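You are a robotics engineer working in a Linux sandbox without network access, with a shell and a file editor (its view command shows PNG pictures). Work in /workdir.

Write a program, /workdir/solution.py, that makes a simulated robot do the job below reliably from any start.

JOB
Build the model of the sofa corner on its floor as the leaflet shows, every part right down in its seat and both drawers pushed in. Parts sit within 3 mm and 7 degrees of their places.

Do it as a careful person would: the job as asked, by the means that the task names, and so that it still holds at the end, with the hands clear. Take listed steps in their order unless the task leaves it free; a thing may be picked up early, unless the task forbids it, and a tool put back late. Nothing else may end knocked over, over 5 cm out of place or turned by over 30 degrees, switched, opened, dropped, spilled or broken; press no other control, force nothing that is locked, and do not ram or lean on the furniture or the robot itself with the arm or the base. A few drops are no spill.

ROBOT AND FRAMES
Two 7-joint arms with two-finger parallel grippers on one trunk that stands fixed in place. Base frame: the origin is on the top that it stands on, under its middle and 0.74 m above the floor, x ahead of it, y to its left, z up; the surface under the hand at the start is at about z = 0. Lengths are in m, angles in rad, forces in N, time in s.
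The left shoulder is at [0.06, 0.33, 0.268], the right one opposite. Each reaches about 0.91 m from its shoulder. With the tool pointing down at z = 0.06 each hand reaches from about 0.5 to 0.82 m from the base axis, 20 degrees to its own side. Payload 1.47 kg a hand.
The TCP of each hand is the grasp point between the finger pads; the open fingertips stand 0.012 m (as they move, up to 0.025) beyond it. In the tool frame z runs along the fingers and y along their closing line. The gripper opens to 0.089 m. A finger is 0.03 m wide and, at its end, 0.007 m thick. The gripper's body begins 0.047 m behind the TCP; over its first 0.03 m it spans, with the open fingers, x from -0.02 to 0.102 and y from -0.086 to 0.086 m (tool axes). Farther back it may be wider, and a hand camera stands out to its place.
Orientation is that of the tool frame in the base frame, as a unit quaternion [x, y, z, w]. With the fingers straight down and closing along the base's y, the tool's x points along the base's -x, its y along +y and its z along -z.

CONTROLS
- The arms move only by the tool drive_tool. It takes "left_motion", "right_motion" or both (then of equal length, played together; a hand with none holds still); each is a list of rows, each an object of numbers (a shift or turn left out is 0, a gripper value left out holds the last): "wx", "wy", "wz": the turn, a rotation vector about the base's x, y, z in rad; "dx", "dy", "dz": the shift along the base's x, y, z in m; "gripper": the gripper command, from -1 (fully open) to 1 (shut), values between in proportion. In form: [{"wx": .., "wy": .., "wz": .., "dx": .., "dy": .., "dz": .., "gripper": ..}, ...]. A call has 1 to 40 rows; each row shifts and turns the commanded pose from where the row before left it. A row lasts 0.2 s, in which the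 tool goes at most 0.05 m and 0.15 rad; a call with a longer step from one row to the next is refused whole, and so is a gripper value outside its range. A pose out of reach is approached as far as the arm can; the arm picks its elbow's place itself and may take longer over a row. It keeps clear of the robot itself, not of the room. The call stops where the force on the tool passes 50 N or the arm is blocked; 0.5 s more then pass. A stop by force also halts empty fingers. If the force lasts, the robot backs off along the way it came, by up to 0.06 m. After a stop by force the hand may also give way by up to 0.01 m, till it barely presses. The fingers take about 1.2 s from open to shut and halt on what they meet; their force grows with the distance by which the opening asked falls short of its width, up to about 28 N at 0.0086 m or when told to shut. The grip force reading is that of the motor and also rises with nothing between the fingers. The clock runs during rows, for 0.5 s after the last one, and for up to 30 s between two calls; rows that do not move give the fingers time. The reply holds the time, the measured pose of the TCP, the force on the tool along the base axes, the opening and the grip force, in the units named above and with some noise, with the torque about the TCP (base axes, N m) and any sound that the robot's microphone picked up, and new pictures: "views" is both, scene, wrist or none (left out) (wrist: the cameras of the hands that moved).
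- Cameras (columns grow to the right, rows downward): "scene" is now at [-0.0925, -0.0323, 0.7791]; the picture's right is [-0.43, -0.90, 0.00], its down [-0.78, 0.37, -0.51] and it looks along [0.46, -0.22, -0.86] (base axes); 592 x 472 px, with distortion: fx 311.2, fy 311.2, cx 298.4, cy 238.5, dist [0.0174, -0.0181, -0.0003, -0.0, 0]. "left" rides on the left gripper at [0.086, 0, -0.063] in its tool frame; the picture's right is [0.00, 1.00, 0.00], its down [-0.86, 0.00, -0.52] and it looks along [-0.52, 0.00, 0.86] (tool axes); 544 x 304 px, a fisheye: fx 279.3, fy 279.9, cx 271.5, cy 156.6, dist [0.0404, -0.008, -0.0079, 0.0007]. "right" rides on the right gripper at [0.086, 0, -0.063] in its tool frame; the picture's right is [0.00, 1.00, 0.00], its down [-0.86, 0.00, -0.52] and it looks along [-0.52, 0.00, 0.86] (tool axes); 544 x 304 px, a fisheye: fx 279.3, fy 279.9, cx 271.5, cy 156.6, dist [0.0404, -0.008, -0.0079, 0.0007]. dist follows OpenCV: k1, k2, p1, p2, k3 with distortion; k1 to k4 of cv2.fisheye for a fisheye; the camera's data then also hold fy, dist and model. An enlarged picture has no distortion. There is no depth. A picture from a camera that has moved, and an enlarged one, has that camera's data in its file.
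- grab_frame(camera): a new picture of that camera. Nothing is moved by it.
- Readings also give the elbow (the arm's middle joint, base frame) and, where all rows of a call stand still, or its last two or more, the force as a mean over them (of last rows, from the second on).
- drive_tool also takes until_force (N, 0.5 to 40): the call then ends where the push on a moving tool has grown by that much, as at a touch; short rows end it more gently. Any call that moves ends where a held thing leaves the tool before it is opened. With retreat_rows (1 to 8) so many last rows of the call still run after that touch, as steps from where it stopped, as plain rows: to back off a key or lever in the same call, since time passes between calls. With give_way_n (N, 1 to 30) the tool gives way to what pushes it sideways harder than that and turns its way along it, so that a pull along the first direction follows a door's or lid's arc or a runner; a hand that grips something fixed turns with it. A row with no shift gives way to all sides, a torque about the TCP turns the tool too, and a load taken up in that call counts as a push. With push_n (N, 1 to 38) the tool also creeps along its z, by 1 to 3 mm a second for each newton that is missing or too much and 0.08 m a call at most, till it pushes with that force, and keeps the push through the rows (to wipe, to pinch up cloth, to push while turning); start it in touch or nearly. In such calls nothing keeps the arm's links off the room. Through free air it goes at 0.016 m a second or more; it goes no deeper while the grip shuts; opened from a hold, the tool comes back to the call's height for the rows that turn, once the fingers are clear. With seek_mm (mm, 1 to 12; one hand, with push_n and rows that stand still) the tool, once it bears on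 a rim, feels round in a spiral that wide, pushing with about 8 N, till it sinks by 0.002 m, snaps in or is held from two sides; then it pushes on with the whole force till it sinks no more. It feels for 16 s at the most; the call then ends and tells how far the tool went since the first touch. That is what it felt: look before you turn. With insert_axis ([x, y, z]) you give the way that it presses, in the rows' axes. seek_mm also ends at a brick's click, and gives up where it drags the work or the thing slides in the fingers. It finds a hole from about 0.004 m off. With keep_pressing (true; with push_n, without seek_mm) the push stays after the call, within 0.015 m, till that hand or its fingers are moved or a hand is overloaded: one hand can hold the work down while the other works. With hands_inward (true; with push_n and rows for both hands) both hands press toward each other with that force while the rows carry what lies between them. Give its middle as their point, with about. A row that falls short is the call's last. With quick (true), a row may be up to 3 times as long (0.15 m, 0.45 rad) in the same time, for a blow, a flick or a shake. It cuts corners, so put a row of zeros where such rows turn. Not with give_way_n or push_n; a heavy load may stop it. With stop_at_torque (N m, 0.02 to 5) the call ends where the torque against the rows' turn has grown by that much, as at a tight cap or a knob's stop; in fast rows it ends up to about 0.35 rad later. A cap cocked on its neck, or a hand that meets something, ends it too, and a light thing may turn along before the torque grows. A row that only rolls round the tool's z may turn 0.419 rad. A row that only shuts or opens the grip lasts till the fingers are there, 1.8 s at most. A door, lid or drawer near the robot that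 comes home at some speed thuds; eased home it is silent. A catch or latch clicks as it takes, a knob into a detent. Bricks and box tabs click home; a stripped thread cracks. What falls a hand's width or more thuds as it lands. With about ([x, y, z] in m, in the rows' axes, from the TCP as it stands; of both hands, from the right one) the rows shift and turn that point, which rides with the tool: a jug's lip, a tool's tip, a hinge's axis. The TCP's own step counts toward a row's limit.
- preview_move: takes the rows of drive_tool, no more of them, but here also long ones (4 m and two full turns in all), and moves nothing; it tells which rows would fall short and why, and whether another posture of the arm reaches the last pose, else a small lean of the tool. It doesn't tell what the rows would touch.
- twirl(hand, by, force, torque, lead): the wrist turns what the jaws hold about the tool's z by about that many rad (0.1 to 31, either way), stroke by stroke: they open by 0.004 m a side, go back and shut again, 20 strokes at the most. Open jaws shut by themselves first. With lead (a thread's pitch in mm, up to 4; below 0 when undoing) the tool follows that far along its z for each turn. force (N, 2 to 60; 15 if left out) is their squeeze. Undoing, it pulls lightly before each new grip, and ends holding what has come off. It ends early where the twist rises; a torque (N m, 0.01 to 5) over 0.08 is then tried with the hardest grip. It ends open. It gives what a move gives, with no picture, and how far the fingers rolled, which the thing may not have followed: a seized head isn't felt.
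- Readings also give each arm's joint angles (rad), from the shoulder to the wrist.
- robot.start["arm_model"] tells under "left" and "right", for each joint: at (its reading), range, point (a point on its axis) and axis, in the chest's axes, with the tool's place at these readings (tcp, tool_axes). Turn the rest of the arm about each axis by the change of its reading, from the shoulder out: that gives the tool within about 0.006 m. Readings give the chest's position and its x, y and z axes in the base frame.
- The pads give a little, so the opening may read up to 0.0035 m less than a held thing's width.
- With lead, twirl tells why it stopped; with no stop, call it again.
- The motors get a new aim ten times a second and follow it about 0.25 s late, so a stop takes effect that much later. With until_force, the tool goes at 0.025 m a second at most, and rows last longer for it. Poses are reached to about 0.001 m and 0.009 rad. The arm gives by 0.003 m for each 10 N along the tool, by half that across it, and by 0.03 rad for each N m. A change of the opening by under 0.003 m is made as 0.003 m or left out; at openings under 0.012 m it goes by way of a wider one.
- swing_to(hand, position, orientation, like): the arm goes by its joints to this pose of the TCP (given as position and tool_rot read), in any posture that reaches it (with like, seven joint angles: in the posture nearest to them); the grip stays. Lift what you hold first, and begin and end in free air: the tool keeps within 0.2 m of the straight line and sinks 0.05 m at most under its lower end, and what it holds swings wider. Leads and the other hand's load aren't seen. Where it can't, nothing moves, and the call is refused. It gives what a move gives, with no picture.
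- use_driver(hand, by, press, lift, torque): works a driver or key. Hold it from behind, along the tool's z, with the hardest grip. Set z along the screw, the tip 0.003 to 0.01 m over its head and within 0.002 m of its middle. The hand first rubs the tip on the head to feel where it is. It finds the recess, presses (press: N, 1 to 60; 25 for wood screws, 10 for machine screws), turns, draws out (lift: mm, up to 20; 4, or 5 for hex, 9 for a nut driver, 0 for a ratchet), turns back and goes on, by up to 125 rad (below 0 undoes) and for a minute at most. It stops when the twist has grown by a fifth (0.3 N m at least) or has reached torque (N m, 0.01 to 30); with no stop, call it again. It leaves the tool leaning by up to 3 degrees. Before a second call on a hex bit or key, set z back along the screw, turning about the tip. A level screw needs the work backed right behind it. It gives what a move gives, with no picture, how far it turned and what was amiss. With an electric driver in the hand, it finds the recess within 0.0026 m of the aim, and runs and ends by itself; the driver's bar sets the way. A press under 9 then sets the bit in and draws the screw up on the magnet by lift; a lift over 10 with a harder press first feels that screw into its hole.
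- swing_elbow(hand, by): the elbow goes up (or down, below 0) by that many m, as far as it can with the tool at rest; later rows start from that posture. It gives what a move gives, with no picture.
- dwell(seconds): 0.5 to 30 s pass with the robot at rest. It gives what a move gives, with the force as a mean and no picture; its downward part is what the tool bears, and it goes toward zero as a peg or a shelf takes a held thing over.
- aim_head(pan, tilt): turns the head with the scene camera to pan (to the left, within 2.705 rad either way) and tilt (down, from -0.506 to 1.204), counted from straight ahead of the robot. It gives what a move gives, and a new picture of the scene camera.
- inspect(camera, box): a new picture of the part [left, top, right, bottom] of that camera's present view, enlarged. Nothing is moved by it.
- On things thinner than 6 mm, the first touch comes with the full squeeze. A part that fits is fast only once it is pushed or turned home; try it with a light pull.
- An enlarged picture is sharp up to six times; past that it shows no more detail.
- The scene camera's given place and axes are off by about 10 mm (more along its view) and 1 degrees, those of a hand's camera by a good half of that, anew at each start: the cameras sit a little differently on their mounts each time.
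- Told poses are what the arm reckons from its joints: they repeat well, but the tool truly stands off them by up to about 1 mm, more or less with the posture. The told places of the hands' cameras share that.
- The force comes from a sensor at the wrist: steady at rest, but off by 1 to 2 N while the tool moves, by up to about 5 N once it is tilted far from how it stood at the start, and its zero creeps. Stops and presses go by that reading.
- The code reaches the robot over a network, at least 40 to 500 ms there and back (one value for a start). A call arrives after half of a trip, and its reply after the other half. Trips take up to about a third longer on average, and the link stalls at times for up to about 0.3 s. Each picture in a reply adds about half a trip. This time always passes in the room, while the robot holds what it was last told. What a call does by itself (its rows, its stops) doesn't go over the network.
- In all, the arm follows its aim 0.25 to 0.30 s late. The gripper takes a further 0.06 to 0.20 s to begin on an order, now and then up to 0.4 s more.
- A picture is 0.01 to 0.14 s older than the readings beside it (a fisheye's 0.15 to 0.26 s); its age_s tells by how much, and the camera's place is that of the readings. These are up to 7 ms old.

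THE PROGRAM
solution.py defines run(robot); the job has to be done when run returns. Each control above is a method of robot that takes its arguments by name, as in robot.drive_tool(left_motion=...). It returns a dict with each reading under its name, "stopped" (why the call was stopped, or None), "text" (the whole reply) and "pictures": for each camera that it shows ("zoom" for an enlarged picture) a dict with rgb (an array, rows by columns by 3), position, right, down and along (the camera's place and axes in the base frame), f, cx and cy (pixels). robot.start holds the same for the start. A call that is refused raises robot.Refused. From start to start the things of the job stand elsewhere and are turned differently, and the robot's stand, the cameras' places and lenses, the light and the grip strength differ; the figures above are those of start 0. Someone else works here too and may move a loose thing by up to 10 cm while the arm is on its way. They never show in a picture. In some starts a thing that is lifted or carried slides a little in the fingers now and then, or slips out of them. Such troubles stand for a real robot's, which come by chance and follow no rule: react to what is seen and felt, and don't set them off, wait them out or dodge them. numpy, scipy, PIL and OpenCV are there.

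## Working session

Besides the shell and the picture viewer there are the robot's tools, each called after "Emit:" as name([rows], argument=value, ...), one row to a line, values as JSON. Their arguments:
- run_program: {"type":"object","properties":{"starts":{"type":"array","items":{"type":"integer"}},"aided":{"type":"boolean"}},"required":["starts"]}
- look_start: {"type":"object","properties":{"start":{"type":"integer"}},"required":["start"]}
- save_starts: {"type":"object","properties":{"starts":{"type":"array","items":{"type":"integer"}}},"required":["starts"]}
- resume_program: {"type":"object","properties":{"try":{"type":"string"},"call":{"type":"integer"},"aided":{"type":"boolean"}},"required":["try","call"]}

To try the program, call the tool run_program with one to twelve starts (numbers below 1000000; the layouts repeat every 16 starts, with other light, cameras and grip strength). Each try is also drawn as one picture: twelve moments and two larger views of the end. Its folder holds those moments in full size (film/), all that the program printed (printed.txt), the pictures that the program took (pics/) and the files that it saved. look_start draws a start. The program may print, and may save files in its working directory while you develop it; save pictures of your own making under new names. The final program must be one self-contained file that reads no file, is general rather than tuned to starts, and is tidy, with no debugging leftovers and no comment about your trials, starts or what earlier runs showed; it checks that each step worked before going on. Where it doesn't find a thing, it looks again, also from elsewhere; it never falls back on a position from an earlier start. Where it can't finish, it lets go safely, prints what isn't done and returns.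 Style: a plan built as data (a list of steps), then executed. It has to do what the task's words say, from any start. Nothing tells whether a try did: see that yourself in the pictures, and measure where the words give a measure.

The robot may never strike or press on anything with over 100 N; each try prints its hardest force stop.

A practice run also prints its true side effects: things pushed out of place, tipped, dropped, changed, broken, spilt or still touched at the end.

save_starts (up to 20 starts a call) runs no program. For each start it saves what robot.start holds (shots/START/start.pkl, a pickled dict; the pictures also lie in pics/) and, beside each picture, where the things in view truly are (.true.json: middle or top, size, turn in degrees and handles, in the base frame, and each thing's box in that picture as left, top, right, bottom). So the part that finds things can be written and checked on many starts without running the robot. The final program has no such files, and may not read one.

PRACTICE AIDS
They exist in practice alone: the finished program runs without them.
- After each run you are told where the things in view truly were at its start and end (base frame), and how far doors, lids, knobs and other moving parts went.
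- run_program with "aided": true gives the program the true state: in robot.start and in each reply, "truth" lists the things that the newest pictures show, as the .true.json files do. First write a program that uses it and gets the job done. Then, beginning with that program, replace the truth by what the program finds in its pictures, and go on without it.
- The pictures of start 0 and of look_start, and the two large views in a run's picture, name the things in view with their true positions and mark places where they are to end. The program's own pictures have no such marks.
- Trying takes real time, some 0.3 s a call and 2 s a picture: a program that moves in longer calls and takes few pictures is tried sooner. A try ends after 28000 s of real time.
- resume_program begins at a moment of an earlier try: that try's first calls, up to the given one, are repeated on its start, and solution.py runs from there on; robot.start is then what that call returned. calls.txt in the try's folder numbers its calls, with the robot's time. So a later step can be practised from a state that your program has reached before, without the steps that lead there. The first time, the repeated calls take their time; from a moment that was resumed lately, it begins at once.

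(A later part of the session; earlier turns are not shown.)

```bash
cd /workdir && wc -l src/*.py && cat src/k_plan.py && cat src/h_survey.py
```

```text
   180 src/a_geometry.py
   177 src/b_space.py
   181 src/c_view.py
   155 src/d_parts.py
   208 src/e_robot.py
    80 src/f_sight.py
   210 src/fa_spot.py
   186 src/g_moves.py
   211 src/h_survey.py
   347 src/i_grasp.py
   284 src/j_work.py
   191 src/k_plan.py
  2410 total


# ---------------------------------------------------------------------------
# The plan, in the leaflet's order
# ---------------------------------------------------------------------------

@dataclass
class Step:
    name: str
    kind: Kind
    carrier: Kind           # the part that holds the seat
    seat: tuple             # where the part's origin ends, in the carrier's frame (mm)
    travel: tuple           # its way from the mouth of the seat to the end (mm)


INTO_FLOOR, ONTO_PINS = (0, 0, -10), (0, 0, -7.8)
PLAN = [
    Step("rear left leg", LEG, FLOOR, (-66, 17, 20), INTO_FLOOR),
    Step("rear right leg", LEG, FLOOR, (66, 17, 20), INTO_FLOOR),
    Step("front left leg", LEG, FLOOR, (-66, -17, 20), INTO_FLOOR),
    Step("front right leg", LEG, FLOOR, (66, -17, 20), INTO_FLOOR),
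    Step("sofa base", BASE, FLOOR, (0, 0, 52), (0, 0, -6.6)),
    Step("left seat pad", PAD, BASE, (-32.7, -8.2, 16), ONTO_PINS),
    Step("right seat pad", PAD, BASE, (32.7, -8.2, 16), ONTO_PINS),
    Step("sofa back", BACK, BASE, (0, 21.2, 16), ONTO_PINS),
    Step("left armrest", ARMREST, BASE, (-75.2, -8.2, 16), ONTO_PINS),
    Step("right armrest", ARMREST, BASE, (75.2, -8.2, 16), ONTO_PINS),
    Step("left trestle", TRESTLE, FLOOR, (-32, -94, 20), INTO_FLOOR),
    Step("right trestle", TRESTLE, FLOOR, (32, -94, 20), INTO_FLOOR),
    Step("table top", TOP, FLOOR, (0, -94, 62), (0, 0, -8.6)),
    Step("lamp stand", STAND, FLOOR, (-120, 22, 20), INTO_FLOOR),
    Step("lampshade", SHADE, STAND, (0, 0, 100), (0, 0, -12)),
    Step("sideboard", SIDEBOARD, FLOOR, (152, 26, 20), INTO_FLOOR),
    Step("vase", VASE, SIDEBOARD, (26, 0, 70.4), (0, 0, -7)),
    Step("left drawer", DRAWER, SIDEBOARD, (-24, -9, 46.6), (0, 35, 0)),
    Step("right drawer", DRAWER, SIDEBOARD, (24, -9, 46.6), (0, 35, 0)),
    Step("window", WINDOW, FLOOR, (0, 66, 20), INTO_FLOOR),
]

ATTEMPTS, ROUNDS = 20, 3
IN_PLACE, IN_LINE = 2.5 * MM, 4 * DEG


def in_place(thing, target):
    """The pose of the seat if the thing stands in it, else None."""
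    poses = target.pose @ spins(target.turns)
    pose = poses[np.argmax(np.einsum("nij,ij->n", poses[:, :3, :3], thing.pose[:3, :3]))]
    off = step_between(pose, thing.pose)
    turn = off[3:5] if target.turns == ROUND else off[3:]
    return pose if norm(off[:3]) < IN_PLACE and norm(turn) < IN_LINE else None


class Unfinished(Exception):
    """A step can't be done."""


class Builder:
    """Works through the plan."""

    def __init__(self, robot):
        self.rig = Rig(robot)
        self.room = Room(self.rig)
        self.mover = Mover(self.rig, self.room)
        self.surveyor = Surveyor(self.rig, self.room, self.mover)
        self.planner = Planner(self.room, self.mover)
        self.worker = Worker(self.room, self.mover)
        self.done = {}          # for each step that is done, the part in its seat
        self.lost = []          # parts to be looked for before anything else is done

    def get_ready(self):
        self.surveyor.find_floor()
        self.surveyor.calibrate_hands()
        self.surveyor.calibrate_head()
        self.surveyor.find_leaflet()
        self.surveyor.survey()

    def target(self, step):
        carrier = self.room.of(step.carrier)[0].pose
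        return Target(carrier @ frame(np.array(step.seat) * MM), step.kind.turns, carrier[:3, :3] @ np.array(step.travel) * MM)

    def fetch(self, carry, watchful):
        """Pick a part up and bring it to just before its landing."""
        self.worker.approach(carry)
        for thing in self.surveyor.absent([self.surveyor.hand_view(carry.arm)]) if watchful else ():
            raise Lost(thing, "has been moved")
        self.worker.pick(carry)
        self.worker.bring(carry)

    def advance(self, step, target, watchful):
        """Take a part to the seat, or to a place from which it can be taken there."""
        if not self.room.loose(step.kind):
            self.surveyor.take_stock()
        parts = self.room.loose(step.kind)
        if not parts:
            raise Unfinished(f"no {step.kind.name} is to be seen")
        for thing in parts:
            if thing.doubt:
                self.surveyor.settle_doubt(thing)
        carry = next(filter(None, (self.planner.carry(thing, target) for thing in parts)), None)
        if carry:
            say("carry", describe(carry))
            self.fetch(carry, watchful)
            self.worker.seat(carry, self.room.of(step.carrier)[0], target.entry)
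            return
        carry = next(filter(None, (self.planner.detour(thing, target) for thing in parts)), None)
        if carry:
            say("detour", describe(carry), "to", carry.landing[:3, 3] * 1e3, carry.landing[2, :3])
            self.fetch(carry, watchful)
            self.worker.set_down(carry, carry.landing, carry.release)
            return
        carry = next(filter(None, map(self.planner.shove, parts)), None)
        if carry:
            say("shove", describe(carry), "to", carry.landing[:3, 3] * 1e3)
            self.worker.approach(carry)
            self.worker.shove(carry)
            self.lost.append(carry.thing)
            return
        self.planner.begin(bold=True)
        raise Lost(parts[0], "can't be taken as it was seen")

    def note_if_done(self, step, target):
        for thing in self.room.loose(step.kind):
            pose = in_place(thing, target)
            if pose is not None and not self.lost:
                thing.pose, thing.seated, self.done[step.name] = pose, True, thing
                return True
        return False

    def do(self, step):
        """Carry out one step, and see that its part is in the seat."""
        target = self.target(step)
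        self.planner.begin()
        for attempt in range(ATTEMPTS):
            if self.note_if_done(step, target):
                return
            mark(self, step)
            try:
                self.worker.free_hand()
                if self.lost:
                    self.surveyor.look_again(self.lost.pop(), target.pose)
                else:
                    self.advance(step, target, attempt < 6)
            except Trouble as trouble:
                print(f"{step.name}: {trouble}.")
                say("TROUBLE", trouble)
                self.planner.failures += trouble.blame
                if isinstance(trouble, Lost):
                    self.lost.append(trouble.thing)
        raise Unfinished(f"the {step.name} could not be put in its seat")

    def review(self):
        """Look the model over, and take the parts that have left their seats off the list of what is done."""
        for thing in self.surveyor.unseated():
            name = next(name for name, part in self.done.items() if part is thing)
            print(f"{name}: it is no longer in its seat.")
            del self.done[name]
            self.lost.append(thing)

    @property
    def undone(self):
        return [step for step in PLAN if step.name not in self.done]

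    def build(self):
        self.get_ready()
        for _ in range(ROUNDS):
            for step in self.undone:
                self.do(step)
            self.review()
            if not self.undone:
                return

    def withdraw(self):
        """Put down what is held, and take both hands away from the work."""
        for action in (self.worker.free_hand, self.mover.park_both):
            try:
                action()
            except Trouble as trouble:
                print(f"While withdrawing: {trouble}.")


def run(robot):
    builder = Builder(robot)
    ROOM[0] = builder.room
    try:
        builder.build()
    except (Trouble, Unfinished) as trouble:
        print(f"Stopped: {trouble}.")
    builder.withdraw()
    finish(builder)
    undone = ", ".join(step.name for step in builder.undone)
    print(f"Not done: {undone}." if undone else "The model is built.")


# ---------------------------------------------------------------------------
# Looking round the table
# ---------------------------------------------------------------------------

STOCK = {WINDOW: 1, BASE: 1, BACK: 1, SIDEBOARD: 1, LEG_RACK: 1, TOP: 1, PAD: 2, ARMREST: 2, DRAWER: 2,
         STAND: 1, VASE: 1, SHADE: 1, TRESTLE: 2, LEG: 4}
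HEAD_TILT = 1.04
CALIBRATION_VIEWS = (((-110, -90, 220), -2.4), ((110, -80, 230), -0.3), ((-20, 60, 220), 1.8),     # place over the floor, yaw
                     ((90, 30, 130), 0.8), ((-90, 10, 130), -1.3), ((0, -90, 120), -2.6))


class Surveyor:
    """Finds out what stands where."""

    def __init__(self, rig, room, mover):
        self.rig, self.room, self.mover = rig, room, mover

    def find_floor(self):
        """Find the floor with the head camera."""
        self.mover.park_both()
        for pan in (0.0, -0.5, 0.5):
            view = self.rig.turn_head(pan, HEAD_TILT)
            guess = spot_floor(view, (0.35, 0), np.array([0.25, 0.55]), np.arange(0, 360, 3) * DEG)
            pose, found = sight_floor(self.rig.picture(apply(guess, FLOOR.shape.middle), 2.5), guess, 0.02, 4 * DEG)
            if found.match > 0.7:
                self.room.things.append(Thing(FLOOR, upright(*guess[:2, 3], 0, yaw_of(pose))))
                return
        raise Trouble("the model's floor is not to be seen")

    def calibrate_hands(self):
        """Set both hand cameras right by views of the floor from several sides."""
        floor, height = self.room.floor, (0, UNKNOWN_HEIGHT)
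        (left, front, _), (right, rear, _) = FLOOR.shape.low / MM, FLOOR.shape.high / MM
        unknown = list(carried(floor.pose, [block((-900, left), (-400, 400), height), block((right, 900), (-400, 400), height),
                                            block((left, right), (rear, 400), height), block((left, right), (-400, front), height),
                                            block((-900, 900), (rear + 150, 400), (0, 900))]))
        self.room.fixtures += unknown
        for arm in sorted(self.rig.arms, key=lambda a: -norm(a.chain.foot - floor.middle)):
            side, views = np.sign(arm.chain.foot[1]), []
            for (x, y, z), yaw in CALIBRATION_VIEWS:
                for nearer, higher in ((0, 0), (50, 0), (-60, 0), (100, 0), (100, 50), (170, 50), (240, 50)):
                    place = apply(floor.pose, np.array((side * (x - nearer), y, z + higher)) * MM)
                    if self.mover.visit(arm, pointing_down(place, side * yaw)):
                        views.append(arm.wide_picture())
                        break
            fix, pose, misfits = calibrate(views, floor.pose)
            print(arm.name, len(views), np.round(np.array(misfits) * 1e3, 2))
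            if len(misfits) < 3 or np.median(misfits) > 1 * MM:
                print(f"The {arm.name} hand's camera could not be set right; that hand stays idle.")
                continue
            arm.fix, floor.pose, arm.table_tint = fix, pose, table_tint(views, pose)
        del self.room.fixtures[-len(unknown):]

    def calibrate_head(self):
        self.mover.park_both()
        floor, views, sightings = self.room.floor, [], []
        for pan in (0.4, 0.0, -0.4):
            self.rig.turn_head(pan + np.arctan2(floor.middle[1], floor.middle[0] + 0.1), HEAD_TILT)
            views.append(self.rig.picture(floor.middle, 3))
            pose, found = sight_floor(views[-1], floor.pose, 0.04, 4 * DEG)
            if found.match > 0.7:
                sightings.append((views[-1].told, inv(views[-1].T) @ pose))
        if sightings:
            self.rig.head_fix = solve_fix(sightings, floor.pose, np.array([0.01] * 3 + [0.015] * 3 + [1e-5] * 3))[0]
        self.rig.table_tint = table_tint(views, floor.pose)

    def find_leaflet(self):
        """Find the leaflet on its stand behind the floor, and by it the wall."""
        near = self.room.floor.pose @ upright(0.05, 0.19)
        view = self.rig.turn_head(float(np.arctan2(near[1, 3], near[0, 3] + 0.1)), HEAD_TILT - 0.15)
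        view.cover = self.robot_cover()
        guesses = [Thing(LEAFLET, near @ upright(x, y)) for x, y in grid((0.2, 0.05), (0.05, 0.05))]
        leaflet, result = max((refit(guess, [view], (), 0.032, 8 * DEG, (8, 5, 4)) for guess in guesses), key=lambda pair: pair[1].evidence)
        say("leaflet", leaflet.middle * 1e3, result.match, result.seen)
        self.room.things.append(leaflet)
        self.room.add_wall(leaflet)

    def robot_cover(self, looking=None):
        """The robot's own links, as they hide the table from the head or from this arm's hand."""
        blocks = list(TRUNK)
        for arm in self.rig.arms:
            links, hand = arm.chain.links(arm.q)[0], carried(arm.tool, hand_blocks(arm.gap))
            blocks += [*links[:4], *hand[6:8]] if arm is looking else [*links, *hand]
        return as_cover(blocks)

    def head_views(self, places):
        self.mover.park_both()
        found, cover = [], self.robot_cover()
        for place in places:
            if not self.rig.head.holds(self.rig.head.project(np.array(place)), 110) or not found:
                self.rig.turn_head(float(np.arctan2(place[1], place[0] + 0.1)), HEAD_TILT)
            view = self.rig.picture(np.array(place), 3)
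            view.cover = cover
            found.append(Tinted(view, self.rig.table_tint))
        return found

    def hand_view(self, arm):
        view = arm.wide_picture()
        view.cover += self.robot_cover(arm)
        return Tinted(view, arm.table_tint)

    def views_all_round(self, offset=0.0):
        """Views of the whole table from the head and from both hands; offset shifts the hands' viewpoints."""
        middle = self.room.floor.middle
        found = self.head_views([(x, middle[1] + y, 0) for y in (0.45, 0.15, -0.15, -0.45) for x in (0.18, 0.48)])
        for arm in self.mover.working_arms:
            for count, bearing in enumerate(np.arange(-1.4, 1.41, 0.35) + offset):
                above = arm.chain.forward(arm.chain.poised(bearing))[0][0][:3, 3]
                if abs(above[1] - middle[1]) < KIT_REACH + 0.05 and above[1] * np.sign(arm.chain.foot[1]) > -0.1:
                    inward = pointing_down(above, bearing + np.pi + 0.35 * (-1) ** count, -0.1)
                    outward = pointing_down(above, bearing, -0.2)
                    for tool in (inward, outward)[:2 - count % 2]:
                        if self.mover.visit(arm, tool):
                            found.append(self.hand_view(arm))
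        return found

    def close_views(self, place, count, height=0.2):
        """Views of a place by the hands, from different sides."""
        found, sides = [], []
        for arm in sorted(self.mover.working_arms, key=lambda a: abs(norm((place - a.chain.foot)[:2]) - 0.4) + 0.1 * a.parked):
            bearing = np.arctan2(*(place - arm.chain.foot)[1::-1])
            for tilt, turn in itertools.product((0.0, 0.35), (0, 2.1, -2.1, 1.05, -1.05, 2.8, -2.8)):
                back = (height + 0.063) * np.tan(0.45 + tilt) - 0.086 - 0.063 * np.sin(tilt)
                tool = pointing_down(apply(upright(*place[:2], height, bearing + turn), (-back, 0, 0)), bearing + turn, tilt)
                side = unit(arm.camera(tool)[:3, 3] - place)
                if len(found) < count and all(side @ other < 0.93 for other in sides) and self.mover.visit(arm, tool):
                    found.append(self.hand_view(arm))
                    sides.append(side)
        return found

    def absent(self, tinted):
        """The loose parts that these views should show and don't."""
        gone = []
        for thing in self.room.things:
            if thing.kind.grips and not thing.seated:
                contrasts = [c for c in (seen.contrast(thing, self.room.cover([thing])) for seen in tinted) if c is not None]
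                if contrasts and max(contrasts) < 0.25:
                    say("faint", thing.kind.name, (thing.middle * 1e3).round(), np.array(contrasts))
                gone += [thing] * bool(contrasts and max(contrasts) < 0.06)
        return gone

    def settle_doubt(self, thing):
        """Tell the sides of a part apart by a closer look."""
        merit, seen = appraise(thing, self.close_views(thing.middle, 3, 0.17), self.room.cover([thing]), 5 * MM, thing.fallen)
        say("doubt", thing.kind.name, merit, yaw_of(seen.pose @ inv(thing.pose)) / DEG, seen.doubt)
        thing.pose, thing.doubt = seen.pose if merit > 0.3 else thing.pose, False

    def seen_at(self, thing, views):
        """The thing as these views show it near its pose, or None where they don't; and how much of it they take in."""
        found, result = refit_freely(thing, views, self.room.cover([thing]), (2 * MM, 0.03), (2, 1.3, 1, 0.8))
        say("seen at", thing.kind.name, result.x * 1e3, result.match, result.seen)
        return found if result.match > 0.6 else None, result.seen

    def look_again(self, lost, seat):
        """Find a part that has gone missing: in its seat, round where it was last known to be, or anywhere."""
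        self.room.things = [thing for thing in self.room.things if thing is not lost]
        place = lost.middle * (1, 1, 0.5)
        tinted = self.close_views(place, 3)
        for thing in self.absent(tinted):
            self.room.things.remove(thing)
        if norm(seat[:3, 3] - lost.pose[:3, 3]) < 0.06:
            thing, _ = self.seen_at(Thing(lost.kind, seat), [seen.view for seen in tinted])
            self.room.things += [thing] * bool(thing)
        self.add_missing(tinted, True)
        for k, t in enumerate(tinted):
            show("again" + lost.kind.name.replace(" ", ""), t.view, [x for x in self.room.things if x.kind in STOCK and not x.seated][::-1])
        self.take_stock(tinted)

    def unseated(self):
        """The seated parts that views of the model should show and don't."""
        floor, gone = self.room.floor, []
        views = [seen.view for x in (-0.07, 0.1) for seen in self.close_views(apply(floor.pose, (x, -0.02, 0.07)), 3, 0.24)]
        for thing in [thing for thing in self.room.things if thing.seated]:
            results = [refit_freely(thing, [view], self.room.cover([thing]), (1.5 * MM, 0.01), (2, 1.3, 1))[1] for view in views]
            say("review", thing.kind.name, *(f"{r.match:.2f}/{r.seen:.2f}" for r in results))
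            matches = [result.match for result in results if result.seen > 0.15]
            if len(matches) > 1 and max(matches) < (0.45 if thing.kind.mirrors else 0.7):
                gone.append(thing)
        for view in views:
            show("review", view, [thing for thing in self.room.things if thing.seated])
        return gone

    def missing(self):
        return {kind: count - len(self.room.of(kind)) for kind, count in STOCK.items() if count > len(self.room.of(kind))}

    def add_missing(self, tinted, fallen):
        for kind, count in self.missing().items():
            for thing in discover(kind, count, tinted, self.room, fallen):
                say("found", kind.name, thing.middle * 1e3, thing.pose[2, :3], yaw_of(thing.pose) / DEG, thing.info)
                rack = thing.pose @ inv(WINDOW.rests[0])
                if kind is WINDOW and abs(rack[2, 3]) < 3 * MM and rack[2, 2] > 0.99:
                    self.room.things = [t for t in self.room.things if t.kind is not WINDOW_RACK] + [Thing(WINDOW_RACK, rack)]

    def survey(self):
        """Take the first stock, and set the leaflet's place right by the same views."""
        tinted, leaflet = self.views_all_round(), self.room.of(LEAFLET)[0]
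        found, result = refit(leaflet, [seen.view for seen in tinted], (), 0.012, 3 * DEG, (8, 5, 4))
        say("leaflet", (found.middle - leaflet.middle) * 1e3, result.match)
        leaflet.pose = found.pose
        self.add_missing(tinted, False)
        self.take_stock(tinted, False, (0.17, 0.09))

    def take_stock(self, tinted=(), fallen=True, offsets=(0.0, 0.17)):
        """Find all parts of the kit, looking again from elsewhere for those not seen at first."""
        for offset in offsets:
            if self.missing():
                tinted = [*tinted, *self.views_all_round(offset)]
                self.add_missing(tinted, fallen)
        self.room.fence()
```

```bash
cd /workdir && cat src/j_work.py
```

```text
# ---------------------------------------------------------------------------
# Picking up, carrying and seating
# ---------------------------------------------------------------------------

LIGHT, TOUCH, FIRM = 3.0, 5.0, 12.0     # N: the sideboard rocks under a light push, the sofa and the lamp under more than a touch
CREEP = 1.2 * MM        # a row's length where a touch is expected
LOW_HOVER = 7 * MM      # how far before the mouth of the seat the last picture is taken
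SEATED = 1.5 * MM       # how far short of the end of its way a part may stop
ENTERED = 2.5 * MM      # from this depth on a round part stands in its seat
SAG = 20 * MM           # how far a part may have slid in the fingers unseen
PECKS = np.array([(0, 0), (0, 0), (1.3, 0), (-1.3, 0), (0, 1.1), (0, -1.1)]) * MM
SURE, FAIR = 0.72, 0.62     # the least matches of a part that is surely, or fairly likely, where it is thought to be


def fit_held(view, kind, hold, slack, cover, start=(0,) * 6, steps=None):
    """Fit a held part's shifts along the pads, across them and down, and its turns about these; returns the hold and the fit."""
    down = unit(-view.tool[2, :3] * (1, 0, 1))
    axes = frame(turn=np.c_[np.cross((0, 1, 0), down), (0, 1, 0), down]) @ frame((0, 0, 0.015))

    def pose(x):
        return axes @ twist(x) @ inv(axes) @ inv(hold)

    search = None if steps is None else (steps, steps.max(0) @ np.repeat((1, 2 * kind.shape.radius), 3) + 2 * MM, 0.6 * MM)
    found = fit([view], kind.shape, lambda v, x: inv(v.T) @ v.tool @ pose(x), start, np.array(slack) * MM, cover, search, (0.7, 0.4, 0.3))
    return inv(pose(found.x)), found


def refit_held(view, kind, hold, cover):
    """The hold as a picture shows it: as it was, slid down, or also tipped in the fingers; and the fit.

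    One picture tells these only roughly, so a change has to be many times its standard error.
    """
    best = fit_held(view, kind, hold, (0.3, 0.4, 0.3, 4, 6, 8), cover)
    notes = [best[1].match]
    for tips, (give, tip), freedom, times in (((0,), (0.4, 6), 2, 4), ((-0.14, 0, 0.14), (0.6, 70), 4, 6)):
        if best[1].match > 0.88:
            break
        steps = grid((0, 1), (0, 1), (4 * MM, 1 * MM), (0, 1), (tip * MM, 0.02), (0, 1))
        moved = max((fit_held(view, kind, hold, (give, 0.4, 5, 5, tip, 8), cover, (0, 0, sag * MM, 0, turn, 0), steps)
                     for sag in (1, 9, 17) for turn in tips), key=lambda pair: pair[1].evidence)
        if moved[1].match > best[1].match + 0.12 and abs(moved[1].x[freedom]) > times * moved[1].spread[freedom]:
            best = moved
        notes += [moved[1].x[[2, 4]] * 1e3, moved[1].match]
    say("held", kind.name, best[1].x * 1e3, *notes)
    return best


def holding(carry):
    return abs(carry.arm.gap - carry.width + 1.5 * MM) < 3.5 * MM


def check_hold(carry):
    """Note where the carried part is now; raises Lost if it has left the fingers."""
    carry.thing.pose = carry.arm.tool @ inv(carry.hold)
    if not holding(carry) or "left the tool" in (carry.arm.rig.reading["stopped"] or ""):
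        say("slip", carry.arm.gap * 1e3, carry.arm.rig.reading["stopped"], carry.thing.middle * 1e3)
        raise Lost(carry.thing, "slipped out of the fingers")


class Blocked(Trouble):
    """A carry can't be done in the way planned."""

    def __init__(self, carry, what, blame):
        super().__init__(f"the {carry.arm.name} hand can't {what} the {carry.thing.kind.name} that way", blame)


class Worker:
    """Does the handling of one part at a time."""

    def __init__(self, room, mover):
        self.room, self.mover = room, mover
        self.carry = None       # the carry under way, from shutting the fingers to opening them
        self.faint = []         # things as they fitted a close picture only poorly

    def free_hand(self):
        """Put back what a hand still holds after a mishap."""
        carry, self.carry = self.carry, None
        if carry and holding(carry):
            check_hold(carry)
            self.put_back(carry)

    def look_at(self, arm, thing):
        """Set the pose of a loose thing right from a picture close by; False if the picture doesn't bear it out."""
        view = arm.picture(thing.middle, thing.kind.shape.radius + 0.035)
        found, result = refit(thing, [view], self.room.cover([thing]), 8 * MM, 10 * DEG)
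        say("look", thing.kind.name, (found.middle - thing.middle) * 1e3, yaw_of(found.pose @ inv(thing.pose)) / DEG, result.match, result.seen)
        show("look", view, [found])
        repeats = sum(other.kind is thing.kind and alike(other, found, 4 * MM, 10 * DEG) for other in self.faint)
        if result.match < SURE - 0.1 * min(repeats, 2):
            self.faint.append(found)
            return False
        thing.pose = found.pose
        return True

    def approach(self, carry):
        try:
            arrived = self.mover.visit(carry.arm, raised(carry.grasp, carry.look), carry.opening)
        except Trouble as trouble:
            print(f"On the way to the {carry.thing.kind.name}: {trouble}.")
            arrived = False
        if not arrived:
            raise Blocked(carry, "reach", carry.stances[:1])

    def pick(self, carry):
        """Take hold of the part from above it; its hold in the carry is then the measured one."""
        arm, thing, planned = carry.arm, carry.thing, carry.grasp
        if not self.look_at(arm, thing):
            raise Lost(thing, "is not where it was seen", carry.stances[:1])
        gaps = carry.width, carry.opening
        for other in self.room.things:
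            if other.kind.grips and other is not thing and not other.seated and hand_room(carry.grasp[None], gaps, other.blocks)[0] < 6 * MM:
                self.look_at(arm, other)
        change = step_between(planned, carry.grasp)
        if norm(change[:3]) > 0.012 or norm(change[3:]) > 0.25 or hand_room(carry.grasp[None], gaps, self.room.blocks([thing]))[0] < 1 * MM:
            raise Trouble(f"the {thing.kind.name} needs another grasp")
        if not arm.can_follow([raised(carry.grasp, carry.look - 0.012), carry.grasp]):
            raise Blocked(carry, "reach", carry.stances[:1])
        arm.drive(raised(carry.grasp, carry.look - 0.012), rest=0)
        if arm.drive(carry.grasp, pace=0.005, until_force=TOUCH) and norm(step_between(carry.grasp, arm.tool)[:3]) > 1.5 * MM:
            say("stopped", step_between(carry.grasp, arm.tool) * 1e3, arm.force, arm.read("ft_torque"))
            arm.drive(raised(carry.grasp, carry.look))
            raise Lost(thing, "could not be reached without a touch", carry.stances[:1])
        thing.pose, carry.spin = thing.pose @ carry.spin, np.eye(4)
        self.grip(carry)

    def shove(self, carry):
        """Bear on the part's top or on the ground behind it with the shut fingers, and move them along."""
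        arm, start, end = carry.arm, carry.grasp, carry.landing @ carry.hold
        if not arm.can_follow([start, end]):
            raise Blocked(carry, "reach", carry.stances[:1])
        arm.drive(raised(start, 0.01), pace=0.02, rest=0, until_force=TOUCH)
        if arm.drive(raised(start, -0.01), pace=2 * MM, rest=0, until_force=3.0):
            arm.drive(shifted(arm.aim, end[:3, 3] - start[:3, 3]), pace=3 * MM, push_n=5)
            carry.thing.pose = carry.landing
        arm.drive(raised(arm.aim, carry.look), pace=0.015)

    def grip(self, carry):
        """Shut the fingers, which square and centre the part, and measure where along the pads it sits."""
        arm, thing = carry.arm, carry.thing
        arm.set_gap(0.0)
        view = arm.picture(thing.middle, thing.kind.shape.radius + 0.008)
        off = step_between(np.eye(4), inv(thing.pose @ carry.hold) @ view.tool)
        expected = carry.hold @ twist(off * (1, 0, 1, 0, 1, 0) - (0, np.median(arm.centres), 0, 0, 0, 0))
        steps = grid((2.5 * MM, 0.5 * MM), (0.5 * MM, 0.5 * MM), *[(0, 1)] * 4)
        hold, result = fit_held(view, thing.kind, expected, (1.5, 0.4, 0.3, 3, 4, 6), self.room.cover([thing]), steps=steps)
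        say("grip", arm.gap * 1e3, carry.width * 1e3, result.x * 1e3, np.median(arm.centres) * 1e3, result.match, result.seen)
        show("grip", view, [Thing(thing.kind, view.tool @ inv(hold))])
        if not holding(carry) or (result.seen >= 0.15 and result.match < 0.45):
            self.let_go(arm, min(max(carry.opening, arm.gap + 8 * MM), OPEN), carry.look * UP)
            raise Lost(thing, "could not be gripped", carry.stances[:1])
        if result.match > 0.85 and result.spread[1] < 0.2 * MM:
            arm.centres.append(np.median(arm.centres) + result.x[1])
        carry.hold = hold if result.seen >= 0.15 else expected
        thing.pose = carry.origin = view.tool @ inv(carry.hold)
        self.carry = carry

    def let_go(self, arm, gap, away):
        arm.set_gap(gap)
        self.carry = None
        arm.drive(shifted(arm.aim, away), pace=0.015)

    def transport(self, carry, pose):
        """Carry the part to a pose; False if there is no way."""
        try:
            arrived = self.mover.go(carry.arm, pose @ carry.hold, carry.width, (carry.thing, inv(carry.hold)))
        except Trouble as trouble:
            print(f"On the way with the {carry.thing.kind.name}: {trouble}.")
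            arrived = False
        check_hold(carry)
        return arrived

    def bring(self, carry):
        """Carry the part to just before its landing."""
        stances = carry.stances
        if not self.transport(carry, shifted(carry.landing, carry.standoff)):
            raise Blocked(carry, "carry", stances)

    def put_back(self, carry):
        """Stand the part where it was taken from or, if there is no way there, on what is under it."""
        if norm(carry.thing.pose[:3, 3] - carry.origin[:3, 3]) < 3 * MM or self.transport(carry, raised(carry.origin, SAG + 5 * MM)):
            self.set_down(carry, carry.origin, carry.opening)
        else:
            self.set_down(carry, raised(carry.thing.pose, -carry.thing.corners[:, 2].min()), carry.opening)
            raise Lost(carry.thing, "had to be left on the way")

    def set_down(self, carry, pose, release):
        """Lower the carried part from above a pose till it touches, and let go."""
        arm, thing = carry.arm, carry.thing
        view = arm.picture(thing.middle, thing.kind.shape.radius + 0.03)
        carry.hold, result = refit_held(view, thing.kind, carry.hold, ())
        goal, leeway = pose @ carry.hold, 4 * MM if result.match > FAIR else SAG
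        if arm.aim[2, 3] < goal[2, 3] + leeway or not arm.drive(raised(goal, leeway), pace=0.005, until_force=TOUCH):
            arm.drive(raised(goal, -leeway), pace=CREEP, rest=0, until_force=LIGHT)
        check_hold(carry)
        say("set down", step_between(goal, arm.tool) * 1e3)
        thing.pose = pose
        self.let_go(arm, release, 0.04 * UP)
        if result.match < SURE or abs(result.x[4]) > 0.04:
            raise Lost(thing, "may have toppled")

    def sight(self, view, thing, carrier):
        """The carrier's pose as this view shows it, where the camera's own errors are those for the part."""
        floor = self.room.floor
        seen, result = fit_freely(view, LANDMARKS, floor.pose, np.array([1.5, 1.5, 0.7, 2, 2, 4]) * MM, (1.2, 0.7, 0.4, 0.3), self.room.cover([floor]))
        error = seen @ inv(floor.pose)
        say("floor", result.x * 1e3, result.spread[:3] * 1e3, result.match, result.seen)
        if carrier is not floor:
            cover = [(shape, error @ pose) for shape, pose in self.room.cover([carrier, thing])] + [(thing.kind.shape, thing.pose)]
            slack = np.array([1.5, 1.5, 0.4, 2, 2, 1e-3 if carrier.kind.turns == ROUND else 10]) * MM
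            seen, result = fit_freely(view, carrier.kind.shape, error @ carrier.pose, slack, (1.2, 0.7, 0.4, 0.3), cover)
            say("carrier", result.x * 1e3, result.spread[:3] * 1e3, result.match, result.seen)
            if result.seen > 0.1 and result.match < 0.55:
                raise Disturbed(f"the {carrier.kind.name} doesn't look as it did")
        return seen

    def sight_seat(self, carry, carrier):
        """The tool frame at which the held part is in its seat, from a picture of both."""
        arm, thing = carry.arm, carry.thing
        check_hold(carry)
        view = arm.picture(carry.landing[:3, 3], 0.11)
        carry.hold, result = refit_held(view, thing.kind, carry.hold, self.room.cover([thing]))
        thing.pose = view.tool @ inv(carry.hold)
        show("seat", view, [thing])
        if result.seen > 0.1 and result.match < FAIR:
            raise Trouble(f"the {thing.kind.name} has shifted in the fingers", carry.stances[1:])
        return self.sight(view, thing, carrier) @ inv(carrier.pose) @ carry.landing @ carry.hold

    def insert(self, carry, carrier, entry):
        """Move the carried part home in its seat, trying a little to each side if need be; False if it doesn't go in.

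        A round part sinks home by itself once it has entered. It tips in the fingers when dragged, so only flat ones feel for the seat.
        """
        arm, way, depth = carry.arm, unit(entry), norm(entry)
        goal = self.sight_seat(carry, carrier)
        if norm(carry.standoff) > depth + LOW_HOVER + 6 * MM:
            arm.drive(shifted(goal, carry.standoff + 3 * MM * way), rest=0)
            arm.drive(shifted(goal, -entry - LOW_HOVER * way), pace=0.005, rest=2, until_force=TOUCH)
            goal = self.sight_seat(carry, carrier)
        is_round, firm, sideways = carry.thing.kind.turns == ROUND, carrier.kind is FLOOR, unit(np.cross(goal[:3, 1], way))
        force = LIGHT if entry[2] == 0 else TOUCH if not firm else FIRM if is_round else (TOUCH + FIRM) / 2
        for count, aside in enumerate(PECKS):
            aim = shifted(goal, aside @ [sideways, np.cross(way, sideways)])
            arm.drive(shifted(aim, -entry - 6 * MM * way), shifted(aim, -entry - 2.5 * MM * way), rest=1)
            check_hold(carry)
            stopped = arm.drive(shifted(aim, (1.5 if firm else 3) * MM * way), pace=CREEP, rest=0, until_force=force)
            check_hold(carry)
            short = (goal[:3, 3] - arm.tool[:3, 3]) @ way
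            say("insert", bool(stopped), "short", short * 1e3, "off", step_between(goal, arm.tool) * 1e3, arm.force)
            if count and firm and not is_round and short > SEATED:
                arm.play([{}] * 2, push_n=10, seek_mm=3, insert_axis=way.tolist())
                check_hold(carry)
                short = (goal[:3, 3] - arm.tool[:3, 3]) @ way
                say("seek", step_between(goal, arm.tool) * 1e3, arm.rig.reading["stopped"])
            if short < (depth - ENTERED if is_round else SEATED):
                return True
            arm.drive(shifted(arm.aim, -(max(depth - short, 0) + LOW_HOVER) * way), pace=0.004, rest=2)
            goal = self.sight_seat(carry, carrier)
        return False

    def seat(self, carry, carrier, entry):
        """Put the carried part home and let go; its pose is then the one that a last picture shows."""
        arm, thing = carry.arm, carry.thing
        try:
            if not self.insert(carry, carrier, entry):
                thing.doubt = True
                raise Disturbed(f"the {thing.kind.name} doesn't go into its seat", carry.stances[1:])
        except Trouble:
            arm.drive(raised(shifted(carry.landing, carry.standoff), 5 * MM) @ carry.hold, pace=0.01)
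            raise
        thing.pose = carry.landing
        self.let_go(arm, carry.release, -0.012 * unit(entry))
        arm.drive(raised(arm.aim, 0.04), rest=2)
        view = arm.picture(thing.middle, max(thing.kind.shape.radius + 0.03, 0.09))
        error = self.sight(view, thing, self.room.floor) @ inv(self.room.floor.pose)
        cover = [(shape, error @ pose) for shape, pose in self.room.cover([thing])]
        slack = np.array([2, 2, 1, 20, 20, 1e-3 if thing.kind.turns == ROUND else 20]) * MM
        pose, result = fit_freely(view, thing.kind.seated_shape, error @ carry.landing, slack, (1.5, 1, 0.6, 0.4), cover)
        say("after", result.x * 1e3, result.match, result.seen)
        show("after", view, [Thing(thing.kind, pose)])
        if result.match < SURE or result.seen < 0.1 or norm(result.x[:3]) > 2 * MM:
            raise Lost(thing, "is not clearly seen in its seat")
        thing.pose = inv(error) @ pose
```

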